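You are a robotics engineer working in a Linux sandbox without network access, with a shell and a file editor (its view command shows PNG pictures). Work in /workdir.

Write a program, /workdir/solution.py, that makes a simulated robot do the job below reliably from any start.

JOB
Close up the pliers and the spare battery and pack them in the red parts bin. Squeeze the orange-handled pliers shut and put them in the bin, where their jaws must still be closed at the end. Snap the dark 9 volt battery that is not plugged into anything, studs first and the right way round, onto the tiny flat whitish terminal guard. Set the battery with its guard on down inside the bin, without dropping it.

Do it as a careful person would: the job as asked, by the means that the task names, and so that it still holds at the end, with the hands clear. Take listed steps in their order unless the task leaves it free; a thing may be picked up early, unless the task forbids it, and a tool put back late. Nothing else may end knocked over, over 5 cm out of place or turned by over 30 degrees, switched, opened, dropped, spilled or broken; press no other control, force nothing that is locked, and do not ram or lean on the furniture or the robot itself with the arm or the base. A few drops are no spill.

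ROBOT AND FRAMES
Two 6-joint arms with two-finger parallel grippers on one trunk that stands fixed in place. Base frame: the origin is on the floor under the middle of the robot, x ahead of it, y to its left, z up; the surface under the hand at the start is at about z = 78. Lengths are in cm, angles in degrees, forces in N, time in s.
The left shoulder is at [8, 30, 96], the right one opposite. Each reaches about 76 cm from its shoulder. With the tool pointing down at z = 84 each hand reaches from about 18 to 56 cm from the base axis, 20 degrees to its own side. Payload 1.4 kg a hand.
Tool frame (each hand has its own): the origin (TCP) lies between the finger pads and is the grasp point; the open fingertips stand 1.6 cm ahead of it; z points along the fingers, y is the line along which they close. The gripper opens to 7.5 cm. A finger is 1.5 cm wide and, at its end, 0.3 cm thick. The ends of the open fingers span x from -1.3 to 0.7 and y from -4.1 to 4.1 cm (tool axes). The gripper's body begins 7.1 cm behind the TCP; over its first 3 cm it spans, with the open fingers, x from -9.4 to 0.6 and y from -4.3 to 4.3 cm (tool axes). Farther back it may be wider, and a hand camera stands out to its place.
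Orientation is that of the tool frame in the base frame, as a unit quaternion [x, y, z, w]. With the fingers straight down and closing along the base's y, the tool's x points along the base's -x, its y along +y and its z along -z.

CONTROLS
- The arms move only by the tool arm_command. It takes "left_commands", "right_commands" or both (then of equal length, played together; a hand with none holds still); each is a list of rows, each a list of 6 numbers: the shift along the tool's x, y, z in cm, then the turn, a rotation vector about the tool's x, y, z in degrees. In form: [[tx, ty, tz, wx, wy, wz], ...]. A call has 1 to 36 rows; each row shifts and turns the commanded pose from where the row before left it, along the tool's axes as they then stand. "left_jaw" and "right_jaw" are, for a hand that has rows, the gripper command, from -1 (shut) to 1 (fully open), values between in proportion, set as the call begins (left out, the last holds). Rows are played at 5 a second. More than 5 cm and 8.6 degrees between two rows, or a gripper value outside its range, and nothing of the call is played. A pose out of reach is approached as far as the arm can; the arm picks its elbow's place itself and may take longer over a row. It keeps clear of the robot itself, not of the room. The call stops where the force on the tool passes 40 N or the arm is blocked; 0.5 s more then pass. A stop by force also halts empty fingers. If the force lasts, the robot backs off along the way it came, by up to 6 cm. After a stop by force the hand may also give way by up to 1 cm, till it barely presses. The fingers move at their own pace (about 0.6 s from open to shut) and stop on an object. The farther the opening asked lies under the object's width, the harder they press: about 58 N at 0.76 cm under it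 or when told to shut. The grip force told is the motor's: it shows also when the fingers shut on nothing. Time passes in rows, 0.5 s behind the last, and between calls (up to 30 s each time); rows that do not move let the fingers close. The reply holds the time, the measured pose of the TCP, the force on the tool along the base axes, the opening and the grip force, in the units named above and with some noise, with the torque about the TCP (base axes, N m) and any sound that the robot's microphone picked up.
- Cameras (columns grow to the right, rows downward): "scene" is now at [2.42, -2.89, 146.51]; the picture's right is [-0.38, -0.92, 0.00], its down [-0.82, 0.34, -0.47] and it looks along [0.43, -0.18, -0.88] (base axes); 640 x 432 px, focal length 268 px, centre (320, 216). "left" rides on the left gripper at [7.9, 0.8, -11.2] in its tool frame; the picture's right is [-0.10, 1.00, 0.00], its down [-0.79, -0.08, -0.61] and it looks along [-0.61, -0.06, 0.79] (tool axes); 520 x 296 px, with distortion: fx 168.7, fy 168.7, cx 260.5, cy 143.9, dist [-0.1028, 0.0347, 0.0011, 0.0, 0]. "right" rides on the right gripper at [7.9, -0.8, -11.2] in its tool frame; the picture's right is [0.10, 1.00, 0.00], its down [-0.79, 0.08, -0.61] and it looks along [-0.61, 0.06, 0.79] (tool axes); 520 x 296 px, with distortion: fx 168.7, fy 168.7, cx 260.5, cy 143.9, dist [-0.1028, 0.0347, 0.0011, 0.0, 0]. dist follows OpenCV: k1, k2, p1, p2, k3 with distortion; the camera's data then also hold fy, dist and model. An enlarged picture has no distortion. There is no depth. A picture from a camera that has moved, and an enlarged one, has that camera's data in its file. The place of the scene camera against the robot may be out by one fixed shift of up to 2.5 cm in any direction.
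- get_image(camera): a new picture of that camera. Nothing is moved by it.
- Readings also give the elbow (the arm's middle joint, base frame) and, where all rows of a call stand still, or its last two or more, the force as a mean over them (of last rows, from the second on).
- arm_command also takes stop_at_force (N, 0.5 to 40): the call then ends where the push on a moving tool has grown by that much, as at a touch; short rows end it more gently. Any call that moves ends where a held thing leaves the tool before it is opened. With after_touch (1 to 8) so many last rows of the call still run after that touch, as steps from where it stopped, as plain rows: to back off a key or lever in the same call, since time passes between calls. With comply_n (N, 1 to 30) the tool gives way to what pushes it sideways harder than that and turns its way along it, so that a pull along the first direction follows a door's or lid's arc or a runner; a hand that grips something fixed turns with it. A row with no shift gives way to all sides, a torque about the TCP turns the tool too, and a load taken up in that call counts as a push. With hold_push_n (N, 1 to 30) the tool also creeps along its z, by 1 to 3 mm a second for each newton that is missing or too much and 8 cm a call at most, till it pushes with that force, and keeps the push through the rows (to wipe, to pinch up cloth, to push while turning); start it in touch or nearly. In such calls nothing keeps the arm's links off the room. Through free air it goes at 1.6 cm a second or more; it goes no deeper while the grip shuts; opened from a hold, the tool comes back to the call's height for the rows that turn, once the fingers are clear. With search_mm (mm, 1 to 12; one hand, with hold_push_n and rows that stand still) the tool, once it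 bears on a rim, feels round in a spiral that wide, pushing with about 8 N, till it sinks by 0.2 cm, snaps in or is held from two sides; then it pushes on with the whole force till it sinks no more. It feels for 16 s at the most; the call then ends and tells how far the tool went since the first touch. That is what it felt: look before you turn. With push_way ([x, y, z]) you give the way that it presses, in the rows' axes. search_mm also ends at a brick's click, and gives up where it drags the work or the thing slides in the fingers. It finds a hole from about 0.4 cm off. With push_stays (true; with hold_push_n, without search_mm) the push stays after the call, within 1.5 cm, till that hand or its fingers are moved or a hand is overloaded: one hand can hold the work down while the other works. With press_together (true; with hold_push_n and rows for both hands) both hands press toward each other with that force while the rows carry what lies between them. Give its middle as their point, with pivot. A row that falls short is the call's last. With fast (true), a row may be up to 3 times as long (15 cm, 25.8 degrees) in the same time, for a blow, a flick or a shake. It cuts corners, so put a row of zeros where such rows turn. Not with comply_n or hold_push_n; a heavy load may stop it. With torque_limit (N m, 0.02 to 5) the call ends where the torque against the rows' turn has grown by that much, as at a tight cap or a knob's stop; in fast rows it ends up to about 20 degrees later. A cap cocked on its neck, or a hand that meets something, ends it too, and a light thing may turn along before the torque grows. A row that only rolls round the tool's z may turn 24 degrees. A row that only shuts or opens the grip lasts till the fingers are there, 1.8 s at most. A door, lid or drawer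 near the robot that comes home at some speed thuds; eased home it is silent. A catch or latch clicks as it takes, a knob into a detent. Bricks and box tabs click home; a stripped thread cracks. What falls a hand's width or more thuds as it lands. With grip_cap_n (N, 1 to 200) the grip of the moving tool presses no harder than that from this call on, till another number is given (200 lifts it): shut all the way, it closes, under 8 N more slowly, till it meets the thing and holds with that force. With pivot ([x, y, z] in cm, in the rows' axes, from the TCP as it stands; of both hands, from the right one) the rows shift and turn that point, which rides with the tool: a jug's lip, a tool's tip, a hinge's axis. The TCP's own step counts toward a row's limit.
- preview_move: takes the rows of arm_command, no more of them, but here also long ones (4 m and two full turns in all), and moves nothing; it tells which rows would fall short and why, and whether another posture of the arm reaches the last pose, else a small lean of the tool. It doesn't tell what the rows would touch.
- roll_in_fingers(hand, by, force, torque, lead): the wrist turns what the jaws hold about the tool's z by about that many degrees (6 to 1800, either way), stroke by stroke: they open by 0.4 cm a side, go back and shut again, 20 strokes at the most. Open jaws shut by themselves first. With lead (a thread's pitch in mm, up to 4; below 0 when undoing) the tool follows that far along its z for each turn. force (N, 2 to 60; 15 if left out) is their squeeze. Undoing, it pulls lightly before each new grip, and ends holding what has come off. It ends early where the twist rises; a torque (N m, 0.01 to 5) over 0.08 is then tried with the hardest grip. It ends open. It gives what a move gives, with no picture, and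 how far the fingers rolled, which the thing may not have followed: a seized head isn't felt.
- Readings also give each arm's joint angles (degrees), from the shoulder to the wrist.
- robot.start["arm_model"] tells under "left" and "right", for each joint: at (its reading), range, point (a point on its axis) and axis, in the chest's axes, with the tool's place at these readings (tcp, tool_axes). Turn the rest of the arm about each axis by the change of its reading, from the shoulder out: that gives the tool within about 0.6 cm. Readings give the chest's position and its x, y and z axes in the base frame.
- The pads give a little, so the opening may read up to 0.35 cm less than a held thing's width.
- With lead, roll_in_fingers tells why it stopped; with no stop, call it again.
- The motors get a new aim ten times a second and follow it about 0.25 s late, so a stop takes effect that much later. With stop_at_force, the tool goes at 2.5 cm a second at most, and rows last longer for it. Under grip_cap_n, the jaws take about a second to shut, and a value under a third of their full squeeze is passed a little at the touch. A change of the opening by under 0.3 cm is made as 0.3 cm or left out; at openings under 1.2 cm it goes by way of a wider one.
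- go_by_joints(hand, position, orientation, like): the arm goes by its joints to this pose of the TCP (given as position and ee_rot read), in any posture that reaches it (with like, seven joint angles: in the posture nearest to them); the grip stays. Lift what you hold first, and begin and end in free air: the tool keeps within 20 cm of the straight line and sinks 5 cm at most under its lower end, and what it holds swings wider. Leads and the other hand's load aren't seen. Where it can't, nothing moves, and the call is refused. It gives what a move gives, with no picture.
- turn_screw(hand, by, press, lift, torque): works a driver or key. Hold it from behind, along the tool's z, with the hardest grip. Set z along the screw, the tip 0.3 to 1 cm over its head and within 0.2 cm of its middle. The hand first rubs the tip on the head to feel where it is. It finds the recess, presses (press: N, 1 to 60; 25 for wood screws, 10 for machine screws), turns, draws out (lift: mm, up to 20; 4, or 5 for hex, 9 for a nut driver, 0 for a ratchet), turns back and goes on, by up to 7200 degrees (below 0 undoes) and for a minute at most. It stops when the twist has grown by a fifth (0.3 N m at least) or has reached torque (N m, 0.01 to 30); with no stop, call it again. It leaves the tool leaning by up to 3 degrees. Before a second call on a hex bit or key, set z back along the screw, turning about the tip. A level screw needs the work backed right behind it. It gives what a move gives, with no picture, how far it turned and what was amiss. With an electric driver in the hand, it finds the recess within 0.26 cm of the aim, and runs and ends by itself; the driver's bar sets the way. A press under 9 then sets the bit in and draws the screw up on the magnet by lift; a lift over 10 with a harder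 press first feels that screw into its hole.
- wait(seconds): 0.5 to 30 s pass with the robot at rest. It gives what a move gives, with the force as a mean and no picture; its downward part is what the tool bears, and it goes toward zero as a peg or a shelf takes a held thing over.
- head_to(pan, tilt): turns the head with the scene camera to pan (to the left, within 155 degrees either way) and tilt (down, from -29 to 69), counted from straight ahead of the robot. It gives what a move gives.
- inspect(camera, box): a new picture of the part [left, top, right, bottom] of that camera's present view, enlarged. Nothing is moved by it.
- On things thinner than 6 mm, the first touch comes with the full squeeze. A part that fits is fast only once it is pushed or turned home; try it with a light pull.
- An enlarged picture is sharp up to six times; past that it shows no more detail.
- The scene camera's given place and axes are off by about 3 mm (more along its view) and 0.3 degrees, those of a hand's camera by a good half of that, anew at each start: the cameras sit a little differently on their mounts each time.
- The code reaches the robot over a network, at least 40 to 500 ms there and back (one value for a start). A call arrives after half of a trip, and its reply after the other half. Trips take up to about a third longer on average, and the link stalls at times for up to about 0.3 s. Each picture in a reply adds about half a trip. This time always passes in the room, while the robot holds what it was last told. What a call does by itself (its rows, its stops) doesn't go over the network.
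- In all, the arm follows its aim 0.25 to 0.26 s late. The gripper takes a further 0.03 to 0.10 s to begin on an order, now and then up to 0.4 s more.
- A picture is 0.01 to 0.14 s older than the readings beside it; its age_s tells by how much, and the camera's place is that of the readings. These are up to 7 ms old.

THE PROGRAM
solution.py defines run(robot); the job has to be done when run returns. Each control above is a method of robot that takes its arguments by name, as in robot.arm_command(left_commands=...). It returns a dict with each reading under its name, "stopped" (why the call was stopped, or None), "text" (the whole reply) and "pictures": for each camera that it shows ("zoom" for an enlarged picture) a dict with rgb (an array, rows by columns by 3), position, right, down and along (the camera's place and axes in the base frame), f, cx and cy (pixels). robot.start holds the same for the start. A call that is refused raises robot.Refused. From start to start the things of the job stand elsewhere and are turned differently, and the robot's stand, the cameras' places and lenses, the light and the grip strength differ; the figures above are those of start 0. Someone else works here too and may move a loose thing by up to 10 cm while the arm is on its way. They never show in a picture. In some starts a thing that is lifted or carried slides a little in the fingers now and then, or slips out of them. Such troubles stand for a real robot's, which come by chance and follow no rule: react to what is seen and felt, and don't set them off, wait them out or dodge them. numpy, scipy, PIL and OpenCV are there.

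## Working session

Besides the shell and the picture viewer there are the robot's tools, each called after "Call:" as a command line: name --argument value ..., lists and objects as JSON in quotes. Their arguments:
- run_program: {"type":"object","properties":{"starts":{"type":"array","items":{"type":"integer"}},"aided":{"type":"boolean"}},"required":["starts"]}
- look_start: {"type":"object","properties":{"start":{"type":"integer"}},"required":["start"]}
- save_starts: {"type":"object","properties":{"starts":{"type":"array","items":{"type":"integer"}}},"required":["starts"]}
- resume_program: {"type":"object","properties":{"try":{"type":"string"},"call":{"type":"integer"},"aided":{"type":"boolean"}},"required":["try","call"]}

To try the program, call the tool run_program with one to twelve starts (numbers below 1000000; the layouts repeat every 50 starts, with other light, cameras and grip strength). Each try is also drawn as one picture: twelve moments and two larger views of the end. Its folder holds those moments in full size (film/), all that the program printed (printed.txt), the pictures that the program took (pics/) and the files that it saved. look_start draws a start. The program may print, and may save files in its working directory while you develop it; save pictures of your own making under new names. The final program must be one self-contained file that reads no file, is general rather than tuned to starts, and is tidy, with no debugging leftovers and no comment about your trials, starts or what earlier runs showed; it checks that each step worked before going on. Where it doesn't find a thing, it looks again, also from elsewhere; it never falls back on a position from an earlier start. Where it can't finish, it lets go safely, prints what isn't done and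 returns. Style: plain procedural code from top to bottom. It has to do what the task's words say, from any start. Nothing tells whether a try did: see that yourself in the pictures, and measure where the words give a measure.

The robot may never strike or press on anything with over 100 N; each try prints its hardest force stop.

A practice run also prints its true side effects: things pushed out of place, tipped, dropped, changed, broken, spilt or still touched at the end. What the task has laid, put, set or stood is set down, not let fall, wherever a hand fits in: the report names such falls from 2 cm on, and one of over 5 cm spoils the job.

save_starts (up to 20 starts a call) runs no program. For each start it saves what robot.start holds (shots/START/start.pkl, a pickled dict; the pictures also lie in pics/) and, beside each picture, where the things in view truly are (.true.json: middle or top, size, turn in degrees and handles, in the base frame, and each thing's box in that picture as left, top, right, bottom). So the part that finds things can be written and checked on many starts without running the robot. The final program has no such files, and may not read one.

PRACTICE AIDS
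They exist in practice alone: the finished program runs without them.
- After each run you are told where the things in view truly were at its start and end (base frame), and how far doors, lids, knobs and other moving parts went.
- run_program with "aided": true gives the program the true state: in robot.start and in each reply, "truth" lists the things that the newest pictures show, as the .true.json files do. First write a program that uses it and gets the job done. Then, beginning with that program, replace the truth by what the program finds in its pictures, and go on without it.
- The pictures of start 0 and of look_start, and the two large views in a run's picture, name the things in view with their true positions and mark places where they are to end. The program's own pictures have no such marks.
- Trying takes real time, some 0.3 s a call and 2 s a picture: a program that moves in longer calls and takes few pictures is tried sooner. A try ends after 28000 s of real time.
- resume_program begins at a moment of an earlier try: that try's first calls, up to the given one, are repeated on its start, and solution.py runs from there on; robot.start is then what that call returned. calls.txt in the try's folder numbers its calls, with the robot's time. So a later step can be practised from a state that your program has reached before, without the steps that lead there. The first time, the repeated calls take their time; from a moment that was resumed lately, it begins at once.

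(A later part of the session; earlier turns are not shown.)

View /workdir/v/a.png

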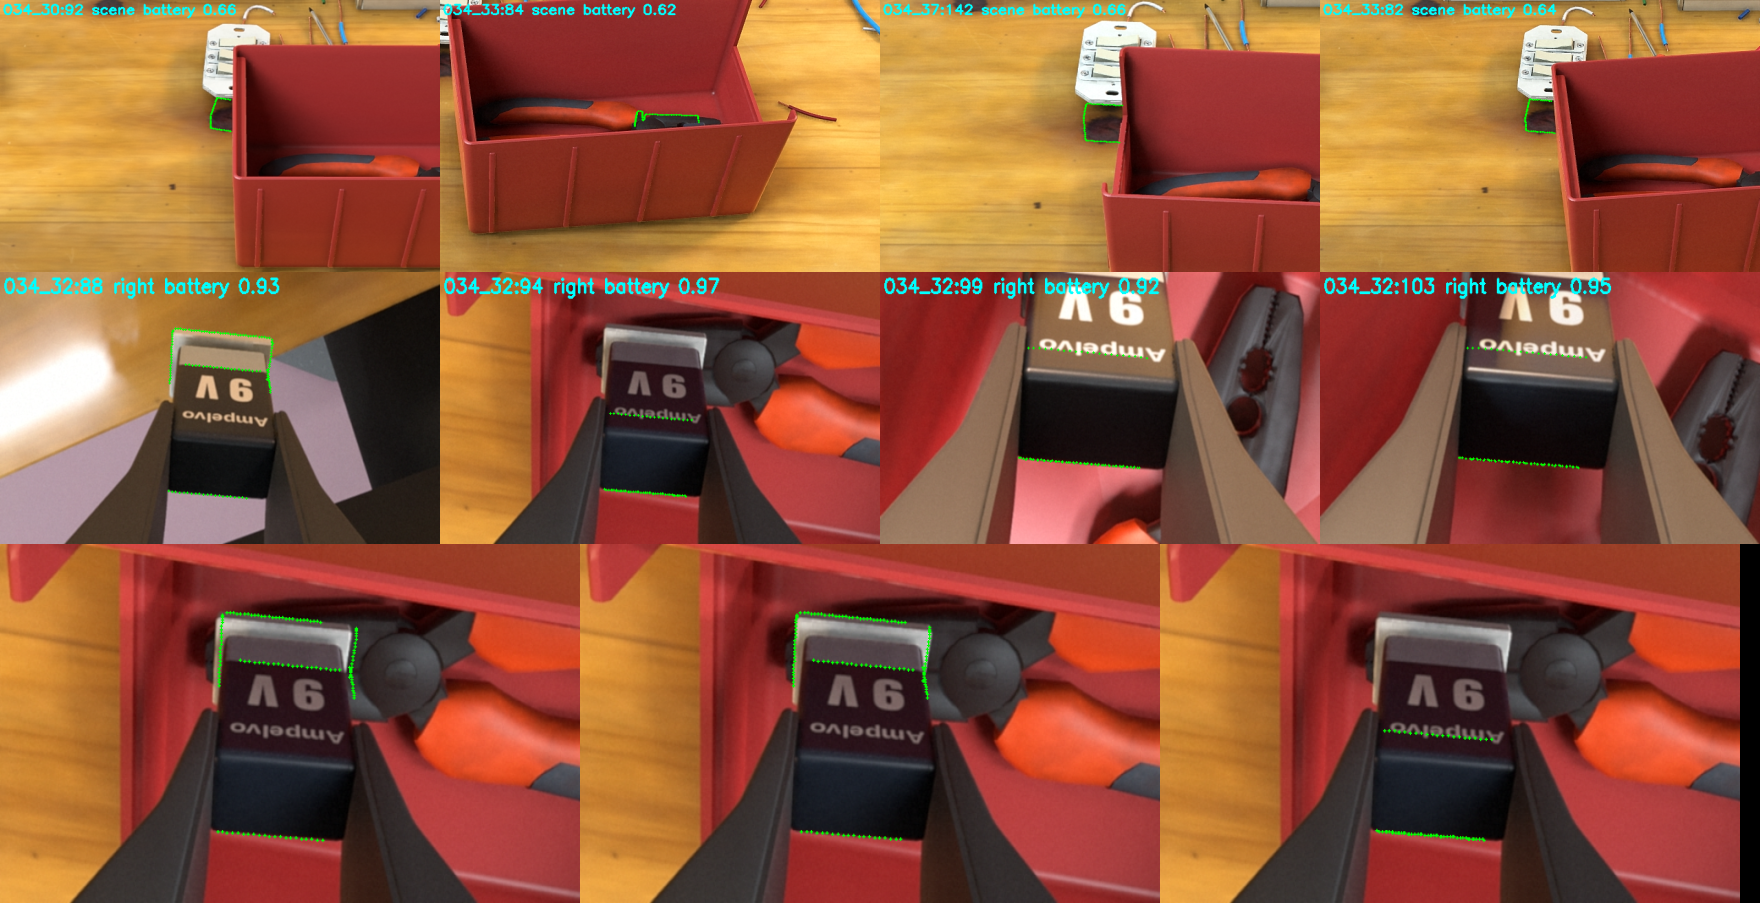

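```bash
cd /workdir && wc -l src/*.py && cat src/a_shapes.py src/b_plan.py
```

```text
  248 src/a_shapes.py
  318 src/b_plan.py
  296 src/c_sight.py
  194 src/d_motion.py
  156 src/e_look.py
  255 src/f_job.py
 1467 total
"""Squeezes the pliers shut and packs them in the red bin, then snaps the spare battery onto its guard and packs it too.

Poses are 4 x 4 matrices in cm. The things are found by fitting their outlines to the pictures. The hands do not lie
quite where their readings say, so before each close move a hand's own camera is used to set its readings right.
"""
import functools
import itertools

import cv2
import numpy as np
from numpy.linalg import inv, norm
from scipy.spatial import ConvexHull
from scipy.spatial.transform import Rotation

TABLE = 78.0
FULL_GAP = 7.5
SIDE = {"left": 1, "right": -1}

link = {}       # the robot and its newest readings
cameras = {}    # for each camera: its whole view; for a hand's camera, as seen from the tool
error = {}      # for each hand: the shift and turn from its reading to where it is seen to be
wanted = {}     # for each hand: the reading that it was last sent to
aim = {}        # for each hand: the pose that its motors are told, which its soft joints stay short of
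things = {}     # for each thing: its pose
state = {}      # what else is known of the things
held = {}       # the thing that is carried: its name, the hand, its pose in the tool frame and the fingers' gap
dice = np.random.default_rng(0)


class Trouble(Exception):
    """A step did not work."""


# ---------------------------------------------------------------- poses

def turn(axes, degrees):
    return Rotation.from_euler(axes, degrees, degrees=True).as_matrix()


def rotation(vector):
    return Rotation.from_rotvec(vector, degrees=True).as_matrix()


def rotation_vector(axes):
    return Rotation.from_matrix(axes).as_rotvec(degrees=True)


def frame(place=(0, 0, 0), axes=np.eye(3)):
    place, axes = np.asarray(place, float), np.asarray(axes)
    pose = np.zeros(np.broadcast_shapes(place.shape[:-1], axes.shape[:-2]) + (4, 4))
    pose[..., :3, :3], pose[..., :3, 3], pose[..., 3, 3] = axes, place, 1
    return pose


def apply(pose, points):
    points = np.asarray(points, float)
    if points.ndim == 1:
        return pose[..., :3, :3] @ points + pose[..., :3, 3]
    return points @ np.swapaxes(pose[..., :3, :3], -1, -2) + pose[..., None, :3, 3]


def moved(pose, shift):
    return frame(pose[..., :3, 3] + shift, pose[..., :3, :3])


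def raised(pose, height):
    return moved(pose, np.multiply.outer(height, (0, 0, 1)))


def turned(pose, axes, about):
    return frame(about - axes @ about, axes) @ pose


def squared(pose, way, about):
    """The pose, turned till the nearest of its axes lies along the way."""
    shares = way @ pose[:3, :3]
    nearest = abs(shares).argmax()
    return turned(pose, Rotation.align_vectors(way, pose[:3, nearest] * np.sign(shares[nearest]))[0].as_matrix(), about)


def difference(pose, other):
    """The shift and the rotation vector that lead from one pose to the other."""
    return other[..., :3, 3] - pose[..., :3, 3], rotation_vector(other[..., :3, :3] @ inv(pose[..., :3, :3]))


def between(pose, other, share):
    shift, angle = difference(pose, other)
    return frame(pose[:3, 3] + np.multiply.outer(share, shift), rotation(np.multiply.outer(share, angle)) @ pose[:3, :3])


def pointing(yaw, pitch=0.0):
    """Tool axes with the fingers down, the hand's camera looking toward yaw, the fingers swung that way by pitch."""
    return turn("z", yaw) @ np.diag([-1.0, 1, -1]) @ turn("y", -pitch)


# ---------------------------------------------------------------- shapes

GREYER, DARKER, BRIGHTER = (-0.5, -0.5, 1), (-0.33, -0.33, -0.33), (0.33, 0.33, 0.33)
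GREY, RED, CASE, GRIP, GRIP_ON_RED, LABEL, CREASE = range(7)    # kinds of edge; the last two lie inside a thing's outline
CUES = {GREY: [GREYER], RED: [(1, -1.6, 0.3)], CASE: [GREYER, DARKER], GRIP: [(0.26, -1.3, 1.04), (0.09, 0, -0.09)],
        GRIP_ON_RED: [GREYER, (-0.4, 2, -1.6)], LABEL: [DARKER], CREASE: [GREYER, BRIGHTER]}    # mixes of colour that show them
CIRCLE = [(np.cos(a), np.sin(a)) for a in np.arange(16) * np.pi / 8]
BIN_FLOOR = 0.4
GUARD_TOP = 0.4
STUDS_MEET = 0.6        # the battery's height over the table when its studs bear on the guard's
PLIERS_OPEN = 30
FLANKS = 4              # degrees by which the outer flanks of the shut handles run askew to the jaws


def block(xs, ys, zs):
    return np.array(list(itertools.product(xs, ys, zs)), float)


def rounded_block(xs, ys, zs, radius):
    corners = block(xs, ys, zs)
    signs = np.sign(corners - corners.mean(0))
    ways = block((0, 1), (0, 1), (0, 1))[1:]
    ways /= norm(ways, axis=1)[:, None]
    return (corners[:, None] + signs[:, None] * (ways - 1) * radius).reshape(-1, 3)


def disc(x, y, radius, zs):
    return np.array([(x + radius * c, y + radius * s, z) for c, s in CIRCLE for z in zs])


def piece(corners, cue=None, spacing=0.5):
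    """A convex piece. Each point along its edges comes with the edge's way and the normals of the two faces there."""
    hull = ConvexHull(corners)
    normals, edges = hull.equations[:, :3], []
    for k, face in enumerate(hull.simplices):
        for i, other in enumerate(hull.neighbors[k]):
            if k < other and normals[k] @ normals[other] < 0.9999:
                a, b = corners[np.delete(face, i)]
                count = round(norm(b - a) / spacing)
                edges += [(a + (b - a) * (j + 0.5) / count, (b - a) / norm(b - a), normals[k], normals[other]) for j in range(count)]
    return {"corners": corners[hull.vertices], "planes": np.unique(hull.equations.round(5), axis=0),
            "edges": np.reshape(edges, (-1, 4, 3)), "cue": cue}


def shape(pieces, spacing=1.0):
    """A body made of convex pieces, with points spread over it about that far apart."""
    points = np.vstack([part["corners"] for part in pieces] + [part["edges"][:, 0] for part in pieces])
    outermost = (points @ block(*[(-1, 0, 1)] * 3).T).argmax(0)
    points = points[np.union1d(outermost, np.unique(np.round(points / spacing * 2), axis=0, return_index=True)[1])]
    drawn = [part for part in pieces if part["cue"] is not None] or pieces
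    return {"pieces": pieces, "points": points, "middle": (points.min(0) + points.max(0)) / 2, "size": norm(np.ptp(points, axis=0)),
            "edges": np.vstack([part["edges"] for part in drawn]),
            "cues": np.concatenate([[part["cue"]] * len(part["edges"]) for part in drawn])}


@functools.cache
def pliers_shape(opening, face):
    """Origin under the pivot, x toward the jaws. The curved handle lies toward +y, or with face -1 toward -y."""
    curved = [(-0.6, 1.3, 2.5), (-1.7, 0.35, 3.35), (-2.8, 0.35, 3.42), (-4.6, 1.2, 3.48), (-7, 1.52, 3.92), (-10, 1.72, 4.18),
              (-12, 1.75, 3.92), (-13.3, 1.65, 3.5), (-14.05, 1.9, 3.0), (-14.35, 2.3, 2.55)]
    straight = [(-1.6, 1.1, 2.3), (-2, 0.65, 2.9), (-3.2, 0.27, 3.24), (-5.3, 0.58, 2.67), (-11.5, 0.27, 2.6), (-13.5, 0.42, 2.44),
                (-14.7, 0.65, 2.2), (-15.2, 1.0, 1.85), (-15.4, 1.3, 1.55)]
    jaw = np.array([(x, y, z) for x, y in [(0.5, -1.55), (2, -1.5), (4, -1.15), (5.95, -0.5), (5.95, 0), (0.5, 0)] for z in (0.45, 1.35)])
    pieces = [piece(disc(0, 0, 1.25, (0.3, 1.5)))]
    for sections, side in ((curved, face), (straight, -face)):
        rings = [[(x, (inner + outer + (outer - inner) * c) / 2, 0.9 + min(0.4 * (outer - inner), 0.9) * s) for c, s in CIRCLE]
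                 for x, inner, outer in sections]
        half = [(np.array(a + b), GRIP) for a, b in zip(rings, rings[1:])] + [(jaw, GREY), (block((-1.7, 0.2), (0, 1.6), (0.6, 1.2)), None)]
        pieces += [piece(corners * [1, side, 1] @ turn("z", side * opening / 2), cue, 0.4) for corners, cue in half]
    return shape(pieces, 2.0)


@functools.cache
def bin_shape():
    """Origin under the middle, the low front wall toward -y."""
    pieces = []
    for xs, ys, height in (((-1, -0.96), (-1, 1), 12.5), ((0.96, 1), (-1, 1), 12.5), ((-1, 1), (0.96, 1), 12.5),
                           ((-1, 1), (-1, -0.97), 6.15), ((-1, 1), (-1, 1), BIN_FLOOR)):
        corners = block(xs, ys, (0, height))
        corners[:, :2] *= [7.0, 11.3] + corners[:, 2:] * 0.036
        pieces.append(piece(corners, RED, 0.4))
    return shape(pieces)


def guard_plate(top):
    return piece(rounded_block((-1.51, 1.51), (-1.01, 1.01), (top - GUARD_TOP, top), 0.04), GREY, 0.08)


@functools.cache
def guard_shape():
    """Origin under the middle, the ring toward +x and the small stud toward -x."""
    top = piece(block((-1.49, 1.49), (-0.99, 0.99), (GUARD_TOP - 0.02, GUARD_TOP - 0.01)), CREASE, 0.11)
    return shape([guard_plate(GUARD_TOP), top, piece(block((-1, 1), (-0.35, 0.35), (0.3, 0.6)))])


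@functools.cache
def battery_shape(guarded):
    """Origin between the ends of the studs, the small one toward +x; the labels' dark parts end short of that end."""
    case = piece(rounded_block((-1.3, 1.3), (-0.85, 0.85), (0.25, 4.65), 0.1), CASE, 0.1)
    labels = piece(block((-1.1, 1.1), (-0.85, 0.85), (1.44, 4.5)), LABEL, 0.1)
    labels["edges"] = labels["edges"][(labels["edges"][:, 0, 2] < 1.45) & (abs(labels["edges"][:, 1, 0]) > 0.9)]
    return shape([case, labels, piece(block((-1, 0.9), (-0.35, 0.35), (0, 0.3)))] + [guard_plate(0)] * guarded)


def shape_of(name):
    if name == "pliers":
        return pliers_shape(state["opening"], state["face"])
    if name == "battery":
        return battery_shape(state["guarded"])
    return bin_shape() if name == "bin" else guard_shape()


def hand_shape(hand, gap):
    return gripper_shape(SIDE[hand], round(gap * 5) / 5)


@functools.cache
def gripper_shape(side, gap):
    """In the tool frame: the fingers, the gripper's body, the wrist, the camera and its stalk."""
    tip = block((-0.8, 0.6), (0, 0.3), (1.6,))
    middle = np.array([(0.7, 0, -1.5), (-3.4, 0, -1.5), (-3.4, 0.6, -1.5), (0.7, 0.9, -1.5)])
    root = block((-9.5, 0.8), (0, 2.3), (-5.3, -7.1))
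    parts = [(np.vstack(pair) + [0, gap / 2, 0]) * [1, way, 1] for pair in ((tip, middle), (middle, root)) for way in (1, -1)]
    parts += [block((-9.6, 0.8), (-4.3, 4.3), (-8.5, -5.8)), block((-9.4, -7), (-1.5, 1.5), (-11.3, -8.5)),
              disc(-4.4, 0, 3, (-8.5, -21))[np.arange(32) % 4 < 2],
              block((-1.1, 1.1), (-1.1, 1.1), (-1.1, 1.1)) @ turn("y", 38) + [8.7, 0.85 * side, -12.0],
              np.vstack([block((x,), (y - 0.4, y + 0.4), (-12.3, -11.4)) for x, y in ((-1.5, 0), (7.5, 0.8 * side))])]
    return shape([piece(corners, spacing=1.0) for corners in parts])


def middle_of(name, pose):
    return apply(pose, shape_of(name)["middle"])


def lowest(poses, points):
    return (poses[..., 2, :3] @ points.T).min(-1) + poses[..., 2, 3]


def resting(name, poses, floor=TABLE):
    return raised(poses, floor - lowest(poses, shape_of(name)["points"]))


def in_bin(name, pose):
    return name != "bin" and "bin" in things and (abs(apply(inv(things["bin"]), middle_of(name, pose))[:2]) < (7, 11.3)).all()


def is_packed(name):
    return name in things and name != held.get("name") and in_bin(name, things[name])


def levelled(name, pose):
    """The nearest pose in which the thing rests on one of its sides."""
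    return resting(name, squared(pose, (0, 0, 1), middle_of(name, pose)), TABLE + BIN_FLOOR * in_bin(name, pose))


# ---------------------------------------------------------------- the arms

UPPER_ARM, FOREARM, ELBOW_STRAIGHT, WRIST, HAND, OFFSET = 26.4, 25.23, 13.76, 7.4, 16.63, 4.4
LEAST_BEND = 14     # degrees; a straighter arm cannot be steered finely
TRUNK = 12          # cm ahead of the shoulders that the wrist has to stay
LEVEL_TOOL = np.array([[0, 0, 1.0], [0, 1, 0], [-1, 0, 0]])


def shoulder(hand):
    return np.array([6.0, 30 * SIDE[hand], 96])


def as_seen(hand, pose):
    shift, axes = error[hand]
    return frame(pose[..., :3, 3] + shift, axes @ pose[..., :3, :3])


def as_read(hand, pose):
    shift, axes = error[hand]
    return frame(pose[..., :3, 3] - shift, axes.T @ pose[..., :3, :3])


def reading(hand):
    return frame(link[hand + "_position"], Rotation.from_quat(link[hand + "_ee_rot"]).as_matrix())


def tool(hand):
    return as_seen(hand, reading(hand))


def gap_of(hand):
    return link[hand + "_finger_gap"]


def joints(hand, poses):
    """The six joint angles that come nearest to tool poses, and how many degrees they keep from the arm's limits."""
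    poses = as_read(hand, poses.reshape(-1, 4, 4))
    wrist = apply(poses, (-OFFSET, 0, -HAND)) - shoulder(hand)
    swing = np.degrees(np.arctan2(wrist[:, 1], wrist[:, 0]))
    axes = turn("z", -swing[:, None]) @ poses[:, :3, :3]
    dip, slant = np.arctan2(-axes[:, 2, 2], axes[:, 0, 2]), np.arcsin(np.clip(axes[:, 1, 2], -1, 1))
    out = np.hypot(wrist[:, 0], wrist[:, 1]) - 2 - WRIST * np.cos(dip)
    up = wrist[:, 2] + WRIST * np.sin(dip)
    span = np.hypot(out, up)
    bend = np.arccos(np.clip((span ** 2 - UPPER_ARM ** 2 - FOREARM ** 2) / (2 * UPPER_ARM * FOREARM), -1, np.cos(np.radians(LEAST_BEND))))
    lean = 90 - np.degrees(np.arctan2(up, out) + np.arctan2(FOREARM * np.sin(bend), UPPER_ARM + FOREARM * np.cos(bend)))
    elbow = np.degrees(bend) + ELBOW_STRAIGHT
    dip, slant = np.degrees(dip), np.degrees(slant)
    rest = np.swapaxes(turn("YZ", np.c_[dip, slant]) @ LEVEL_TOOL, 1, 2) @ axes
    q = np.c_[swing, lean, elbow, dip - lean - elbow + 90, slant, np.degrees(np.arctan2(rest[:, 1, 0], rest[:, 0, 0]))]
    slack = [(UPPER_ARM + FOREARM - span - 0.2) * 5, (wrist[:, 0] - TRUNK) * 4, lean + 40, 165 - elbow,
             88 - abs(q[:, 3]), 80 - abs(slant), 118 - abs(q[:, 5])]
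    return q, np.min(slack, axis=0)


def tool_poses(hand, q):
    """The tool poses for rows of joint angles."""
    swing, lean, elbow, flex, slant, roll = q.reshape(-1, 6).T
    dip = lean + elbow - 90 + flex
    falls = np.radians([lean - 90, lean + elbow - 90 - ELBOW_STRAIGHT, dip])
    lengths = np.array([UPPER_ARM, FOREARM, WRIST])
    out, up = 2 + lengths @ np.cos(falls), -lengths @ np.sin(falls)
    wrist = shoulder(hand) + np.c_[out * np.cos(np.radians(swing)), out * np.sin(np.radians(swing)), up]
    axes = turn("ZYZ", np.c_[swing, dip, slant]) @ LEVEL_TOOL @ turn("z", roll[:, None])
    return as_seen(hand, frame(wrist + axes @ [OFFSET, 0, HAND], axes))


def parked(hand):
    """Out of the head's view and the other arm's way, with the hand's camera toward the middle of the table."""
    return as_seen(hand, frame((36, 38 * SIDE[hand], 99), pointing(-45 * SIDE[hand], 35)))


def other_hand(hand):
    return "left" if hand == "right" else "right"


# ---------------------------------------------------------------- room to move

AMPLE = 3.0         # cm of room that are as good as any more
HOVER = 4.0         # cm above its goal from which a hand goes straight down
PLAY_TO_GRIP, PLAY_TO_LEAVE = 1.6, 0.7      # cm by which the fingers stand wider than the thing
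BIN_WALLS = [((-7.5, -11.75, 0), (-6.9, 11.75, 12.5)), ((6.9, -11.75, 0), (7.5, 11.75, 12.5)),
             ((-7.5, 11.3, 0), (7.5, 11.75, 12.5)), ((-7.5, 10.4, 10.5), (7.5, 11.75, 12.5)),
             ((-7.5, -11.75, 0), (7.5, -10.75, 6.2))]


def boxes_of(name, pose):
    """Boxes (pose, low corner, high corner) that enclose a thing."""
    if name == "bin":
        return [(pose, low, high) for low, high in BIN_WALLS]
    if name == "pliers":
        boxes = []
        for side, length, width in ((state["face"], 14.4, 4.2), (-state["face"], 15.4, 3.0)):
            half = pose @ frame(axes=turn("z", -side * state["opening"] / 2))
            for corners in (block((-length, -0.5), (0, side * width), (0, 1.8)), block((-0.5, 6), (0, -side * 1.6), (0, 1.4))):
                boxes.append((half, corners.min(0), corners.max(0)))
        return boxes
    return [(pose, shape_of(name)["points"].min(0), shape_of(name)["points"].max(0))]


def obstacles(hand, *left_out):
    boxes = [box for name, pose in things.items() if name not in left_out for box in boxes_of(name, pose)]
    return boxes + [(parked(other_hand(hand)), (-13, -8, -35), (12, 8, 3))]


def distance(poses, points, boxes):
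    """For each pose, how near the points that ride with it come to the boxes."""
    poses = poses.reshape(-1, 4, 4)
    near = np.full(len(poses), 2 * AMPLE)
    points = np.vstack([points.T, np.ones(len(points))]).astype("f4")
    bounds = block(*zip(points[:3].min(1), points[:3].max(1)))
    for pose, low, high in boxes:
        local = inv(moved(pose, pose[:3, :3] @ np.add(low, high) / 2)) @ poses
        half = (np.subtract(high, low) / 2).astype("f4")
        around = apply(local, bounds)
        close = np.flatnonzero((np.maximum(around.min(1), -around.max(1)) - half).max(1) < near)
        for some in np.array_split(close, len(close) // 100 + 1):
            out = abs(local[some, :3].astype("f4") @ points) - half[:, None]
            gaps = np.sqrt((np.maximum(out, 0) ** 2).sum(1)) + np.minimum(out.max(1), 0)
            near[some] = np.minimum(near[some], gaps.min(1))
    return near


def slack_as_room(slack):
    return (slack - 1) / 4


def room_to_work(hand, poses, gap, boxes, seeing):
    """The room that the hand has at these poses and above them; only its fingertips may come near the table.

    Where it has to see what it does, the line from its camera to its fingertips needs room too.
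    """
    points = hand_shape(hand, gap)["points"]
    poses = np.concatenate([poses, raised(poses, HOVER / 2)])
    room = np.minimum(lowest(poses, points[points[:, 2] < -3]) - TABLE, slack_as_room(joints(hand, poses)[1]))
    room[room > -2] = np.minimum(room[room > -2], distance(poses[room > -2], points, boxes))
    if seeing:
        room[room > -2] = np.minimum(room[room > -2], 2 * distance(poses[room > -2], np.linspace((8, 0, -11), (0, 0, 1), 25), boxes))
    return np.minimum(room.reshape(2, -1).min(0), AMPLE)


def room_to_pass(hand, poses):
    """The room that the hand and its load have at these poses."""
    points = hand_shape(hand, gap_of(hand))["points"]
    if held.get("hand") == hand:
        points = np.vstack([points, apply(held["pose"], shape_of(held["name"])["points"])])
    return np.minimum(distance(poses, points, obstacles(hand, held.get("name"))), lowest(poses, points) - TABLE + 0.5)


def route(hand, goal):
    """A way for the hand: even moves of the joints through two turning points, which are shifted till there is room."""
    ends = np.array([tool(hand), goal])
    first, last = joints(hand, ends)[0]
    stations = np.r_[np.linspace(0, 1, 8, endpoint=False), np.linspace(1, 2, 14, endpoint=False), np.linspace(2, 3, 9)]
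    tries = np.zeros((32, 2, 6))
    tries[:, :, 2] = list(itertools.product((0, 4, 8, 12), repeat=2)) * 2
    outward = ends[:, :3, 3] - shoulder(hand)
    tries[16:, :, 3:] = np.cross(outward / norm(outward, axis=1)[:, None], (0, 0, 1.5)) * tries[16:, :, 2:3]
    for spread in np.geomspace(3, 0.4, 14):
        offsets = tries.reshape(-1, 6)
        around = np.tile(ends, (len(tries), 1, 1))
        q, slack = joints(hand, frame(around[:, :3, 3] + offsets[:, :3], rotation(offsets[:, 3:]) @ around[:, :3, :3]))
        corners = np.concatenate([np.tile(first, (len(tries), 1, 1)), q.reshape(-1, 2, 6), np.tile(last, (len(tries), 1, 1))], 1)
        poses = tool_poses(hand, blend(stations) @ corners)
        room = np.c_[room_to_pass(hand, poses).reshape(len(tries), -1), slack_as_room(slack).reshape(-1, 2)]
        tight = np.exp(-2 * np.maximum(room, 0)) - 4 * np.minimum(room, 0)
        cost = tight[:, 1:].max(1) + 3 * tight.mean(1) + 0.001 * norm(tries * [1, 1, 1, 0.4, 0.4, 0.4], axis=2).sum(1)
        best = cost.argmin()
        way, least = corners[best], room[best, 2:].min()
        if least > AMPLE - 0.5:
            break
        changes = dice.normal(size=tries.shape) * (dice.random(tries.shape) < 0.3) * [1, 1, 1, 3, 3, 2] * spread
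        tries = tries[best] + changes * (np.arange(len(tries)) > 0)[:, None, None]
    return tool_poses(hand, blend(np.linspace(0, 3, 601)) @ way), least


def blend(stations):
    return np.maximum(1 - abs(stations[:, None] - np.arange(4)), 0)


# ---------------------------------------------------------------- where to grip and where to put

def grips_of(name):
    """Ways to grip a thing: the hand, the tool's pose in the thing's frame, the width between the fingers and a dislike.

    After repeated trouble the dislikes are shuffled somewhat, so that other grips get their turn.
    """
    if name == "jaws":
        holds = [((ahead, 0, 0.9), 0.8, yaw, 4.2, (4.2 - ahead) / 4) for ahead in (4.2, 3.2) for yaw in (0, 180)]
    elif name == "pliers":
        holds = [((-4, 0.1 * state["face"], 0.9), 0.9, yaw - FLANKS * state["face"], 6.5, 0) for yaw in (0, 180)]
    elif name == "guard":
        holds = [((0, 0, 0.2), 1.4, yaw + skew, 2 + yaw % 180 / 90 + abs(skew) / 20, abs(skew) / 60)
                 for yaw in range(0, 360, 90) for skew in (-20, 0, 20)]
    else:
        holds = [((0, 0, 3.85), 0.85, yaw, 2.6 if yaw % 180 else 1.7, 0) for yaw in range(0, 360, 90)]
    pitches = (-40, *range(-20, 61, 10)) if name == "battery" else range(-20, 51, 10)
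    whims, doubt = np.random.default_rng(state["troubles"]), 0.15 * max(state["troubles"] - 1, 0)
    return [(hand, frame(point - pointing(yaw, pitch) @ (-0.1, 0, depth), pointing(yaw, pitch)), width,
             dislike + abs(pitch - 15) / 200 + doubt * whims.random())
            for hand in SIDE for point, depth, yaw, width, dislike in holds for pitch in pitches]


def present_grip():
    return [(held["hand"], inv(held["pose"]), held["gap"], 0)] if held else []


def on_floor(poses, floor=TABLE):
    """The tool poses, raised where the fingertips would lie under the floor."""
    return raised(poses, np.maximum(floor - lowest(poses, block((-0.8, 0.6), (0,), (1.6,))), 0))


def rooms(name, poses, grips, onto=None, play=PLAY_TO_GRIP):
    """The room for each grip (rows) with the thing at each of the poses (columns), and the fingers open by so much more.

    To set it onto another thing, the camera must see past it and the wrist must stand over it, which limits the pitch.
    A narrow grip is a last resort for that, since the camera cannot tell how the row of studs tilts in it.
    """
    boxes = {hand: obstacles(hand, name, onto) for hand in {grip[0] for grip in grips}}
    room = np.array([room_to_work(hand, on_floor(poses @ grip), min(width + play, FULL_GAP), boxes[hand], onto or play == PLAY_TO_GRIP)
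                     for hand, grip, width, _ in grips])
    pitches = np.degrees(np.arcsin([[-grip[1][2, 0]] for grip in grips]))
    most = np.minimum((16 - abs(pitches - 17)) / 3, [[AMPLE if grip[2] > 2 else 0.3] for grip in grips])
    return np.minimum(room, most) if onto else room


def goals_in_bin(name):
    """For each grip the best pose that is found for the thing on the bin's floor, and what the pose itself is worth.

    The pliers point toward the arm that will bring the battery, since there is room for that beside their jaws.
    """
    body, boxes, goals = shape_of(name), obstacles("left", name), []
    draws = np.random.default_rng(state["troubles"])
    spread, steepest = ((2, 0.1, 6, 15, 2), 33) if name == "pliers" else ((3, 5, 60, 6, 6), 13)
    ways = (np.sign(things["bin"][0, 0] * (things["bin"][1, 3] - 6)) * 90,) if name == "pliers" else (-90, 90)
    for grip in grips_of(name) + present_grip():
        tries = draws.normal(size=(120, 5)) * spread + np.outer(draws.choice(ways, 120), (0, 0, 1, 0, 0))
        for shrink in np.geomspace(0.6, 0.1, 9):
            poses = frame(np.clip(tries[:, :3], (-5, -9, 0), (5, 9, 0)), turn("ZXY", tries[:, 2:])) @ frame(-body["middle"])
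            poses = resting(name, things["bin"] @ poses, TABLE + BIN_FLOOR)
            tilt = norm(tries[:, 3:], axis=1)
            own = enough(distance(poses, body["points"], boxes) + 0.3) - 0.3 * (tilt / steepest) ** 2 - np.maximum(tilt - steepest, 0)
            worth = own + enough(rooms(name, poses, [grip], play=PLAY_TO_LEAVE)[0])
            best = np.argsort(-worth)[:4]
            if worth[best[0]] < -60 * shrink:
                break
            tries = np.vstack([tries[best], np.repeat(tries[best], 12, axis=0) + draws.normal(size=(48, 5)) * spread * shrink])
        goals.append((poses[best[0]], own[best[0]]))
    return [np.array(column) for column in zip(*goals)]


def free_around(points):
    """How much free table there is around the places under the points."""
    cells = np.clip(np.round((points[..., :2] - GRID[0, 0, :2]) * 4).astype(int), 0, np.array(GRID.shape[:2]) - 1)
    return state["free"][cells[..., 0], cells[..., 1]]


def goals_on_table(name):
    """Poses for the thing on free table, and what they are worth."""
    places = GRID[::12, ::12][state["free"][::12, ::12] > 3.5]
    places = places[norm(places[:, :2] - (38, 0), axis=1).argsort()[:80]]
    turns = frame(axes=turn("z", np.arange(0, 360, 30.0)[:, None])) @ frame(-shape_of(name)["middle"])
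    poses = resting(name, (frame(places)[:, None] @ turns).reshape(-1, 4, 4))
    poses = poses[free_around(apply(poses, shape_of(name)["points"])).min(1) > 1]
    poses = poses[distance(poses, shape_of(name)["points"], obstacles("left", name)) > 2]
    return poses, -norm(middle_of(name, poses) - middle_of(name, things[name]), axis=1) / 200


def ease_of_snapping(poses):
    """What poses of the guard are worth for the battery to be set onto it, at best with the grip that picks it up."""
    grips = present_grip() if held.get("name") == "battery" else grips_of("battery")
    here = AMPLE if held.get("name") == "battery" else rooms("battery", things["battery"][None], grips)
    there = rooms("battery", raised(poses, STUDS_MEET), grips, "guard", PLAY_TO_LEAVE)
    return (enough(there) + np.maximum(enough(here), -0.6)).max(0)


def goals_for_guard(name):
    poses, nearness = goals_on_table(name)
    return poses, nearness + 2 * ease_of_snapping(poses) - np.maximum(6 - free_around(poses[:, :3, 3]), 0) / 20


def goals_on_guard(_):
    return raised(things["guard"], STUDS_MEET)[None], np.zeros(1)


def choose(name, goals, onto=None):
    """The hand, grip, width and pose for the next move of a thing toward one of the goals, and whether that ends there.

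    Where no grip has room both here and at a goal, the move ends on the table, where the thing can be gripped anew.
    """
    poses, own = goals
    grips = grips_of(name)
    now = present_grip() or grips
    dislikes, dislike_now = (np.array([grip[3:] for grip in some]) for some in (grips, now))
    here = np.full((1, 1), AMPLE) if held else rooms(name, things[name][None], grips)
    there = rooms(name, poses, now, onto, PLAY_TO_LEAVE)
    worth = enough(here) + enough(there) + own - dislike_now
    grip, goal = np.unravel_index(worth.argmax(), worth.shape)
    best, least, move = worth[grip, goal], min(here[grip, 0], there[grip, goal]), (*now[grip][:3], poses[goal], True)
    stops, nearness = goals_on_table(name)
    if least < 1.5 and len(stops):
        at_stop = rooms(name, stops, grips)
        at_goal = rooms(name, poses, grips, onto, PLAY_TO_LEAVE) if held else there
        onward = (enough(at_stop) + (enough(at_goal) + own).max(1)[:, None] - dislikes).max(0)
        worth = enough(here) + enough(rooms(name, stops, now) if held else at_stop) - dislike_now + onward + nearness - (0.6 if held else 0.25)
        grip, stop = np.unravel_index(worth.argmax(), worth.shape)
        if worth[grip, stop] > best:
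            best, move = worth[grip, stop], (*now[grip][:3], stops[stop], False)
    if best < enough(-0.4):
        raise Trouble(f"no hand has room to move the {name}")
    return move


def enough(room):
    """What so much room is worth: the first centimetre counts most."""
    return -1.5 * np.exp(-np.maximum(room, 0)) + 9 * np.minimum(room, 0)
```

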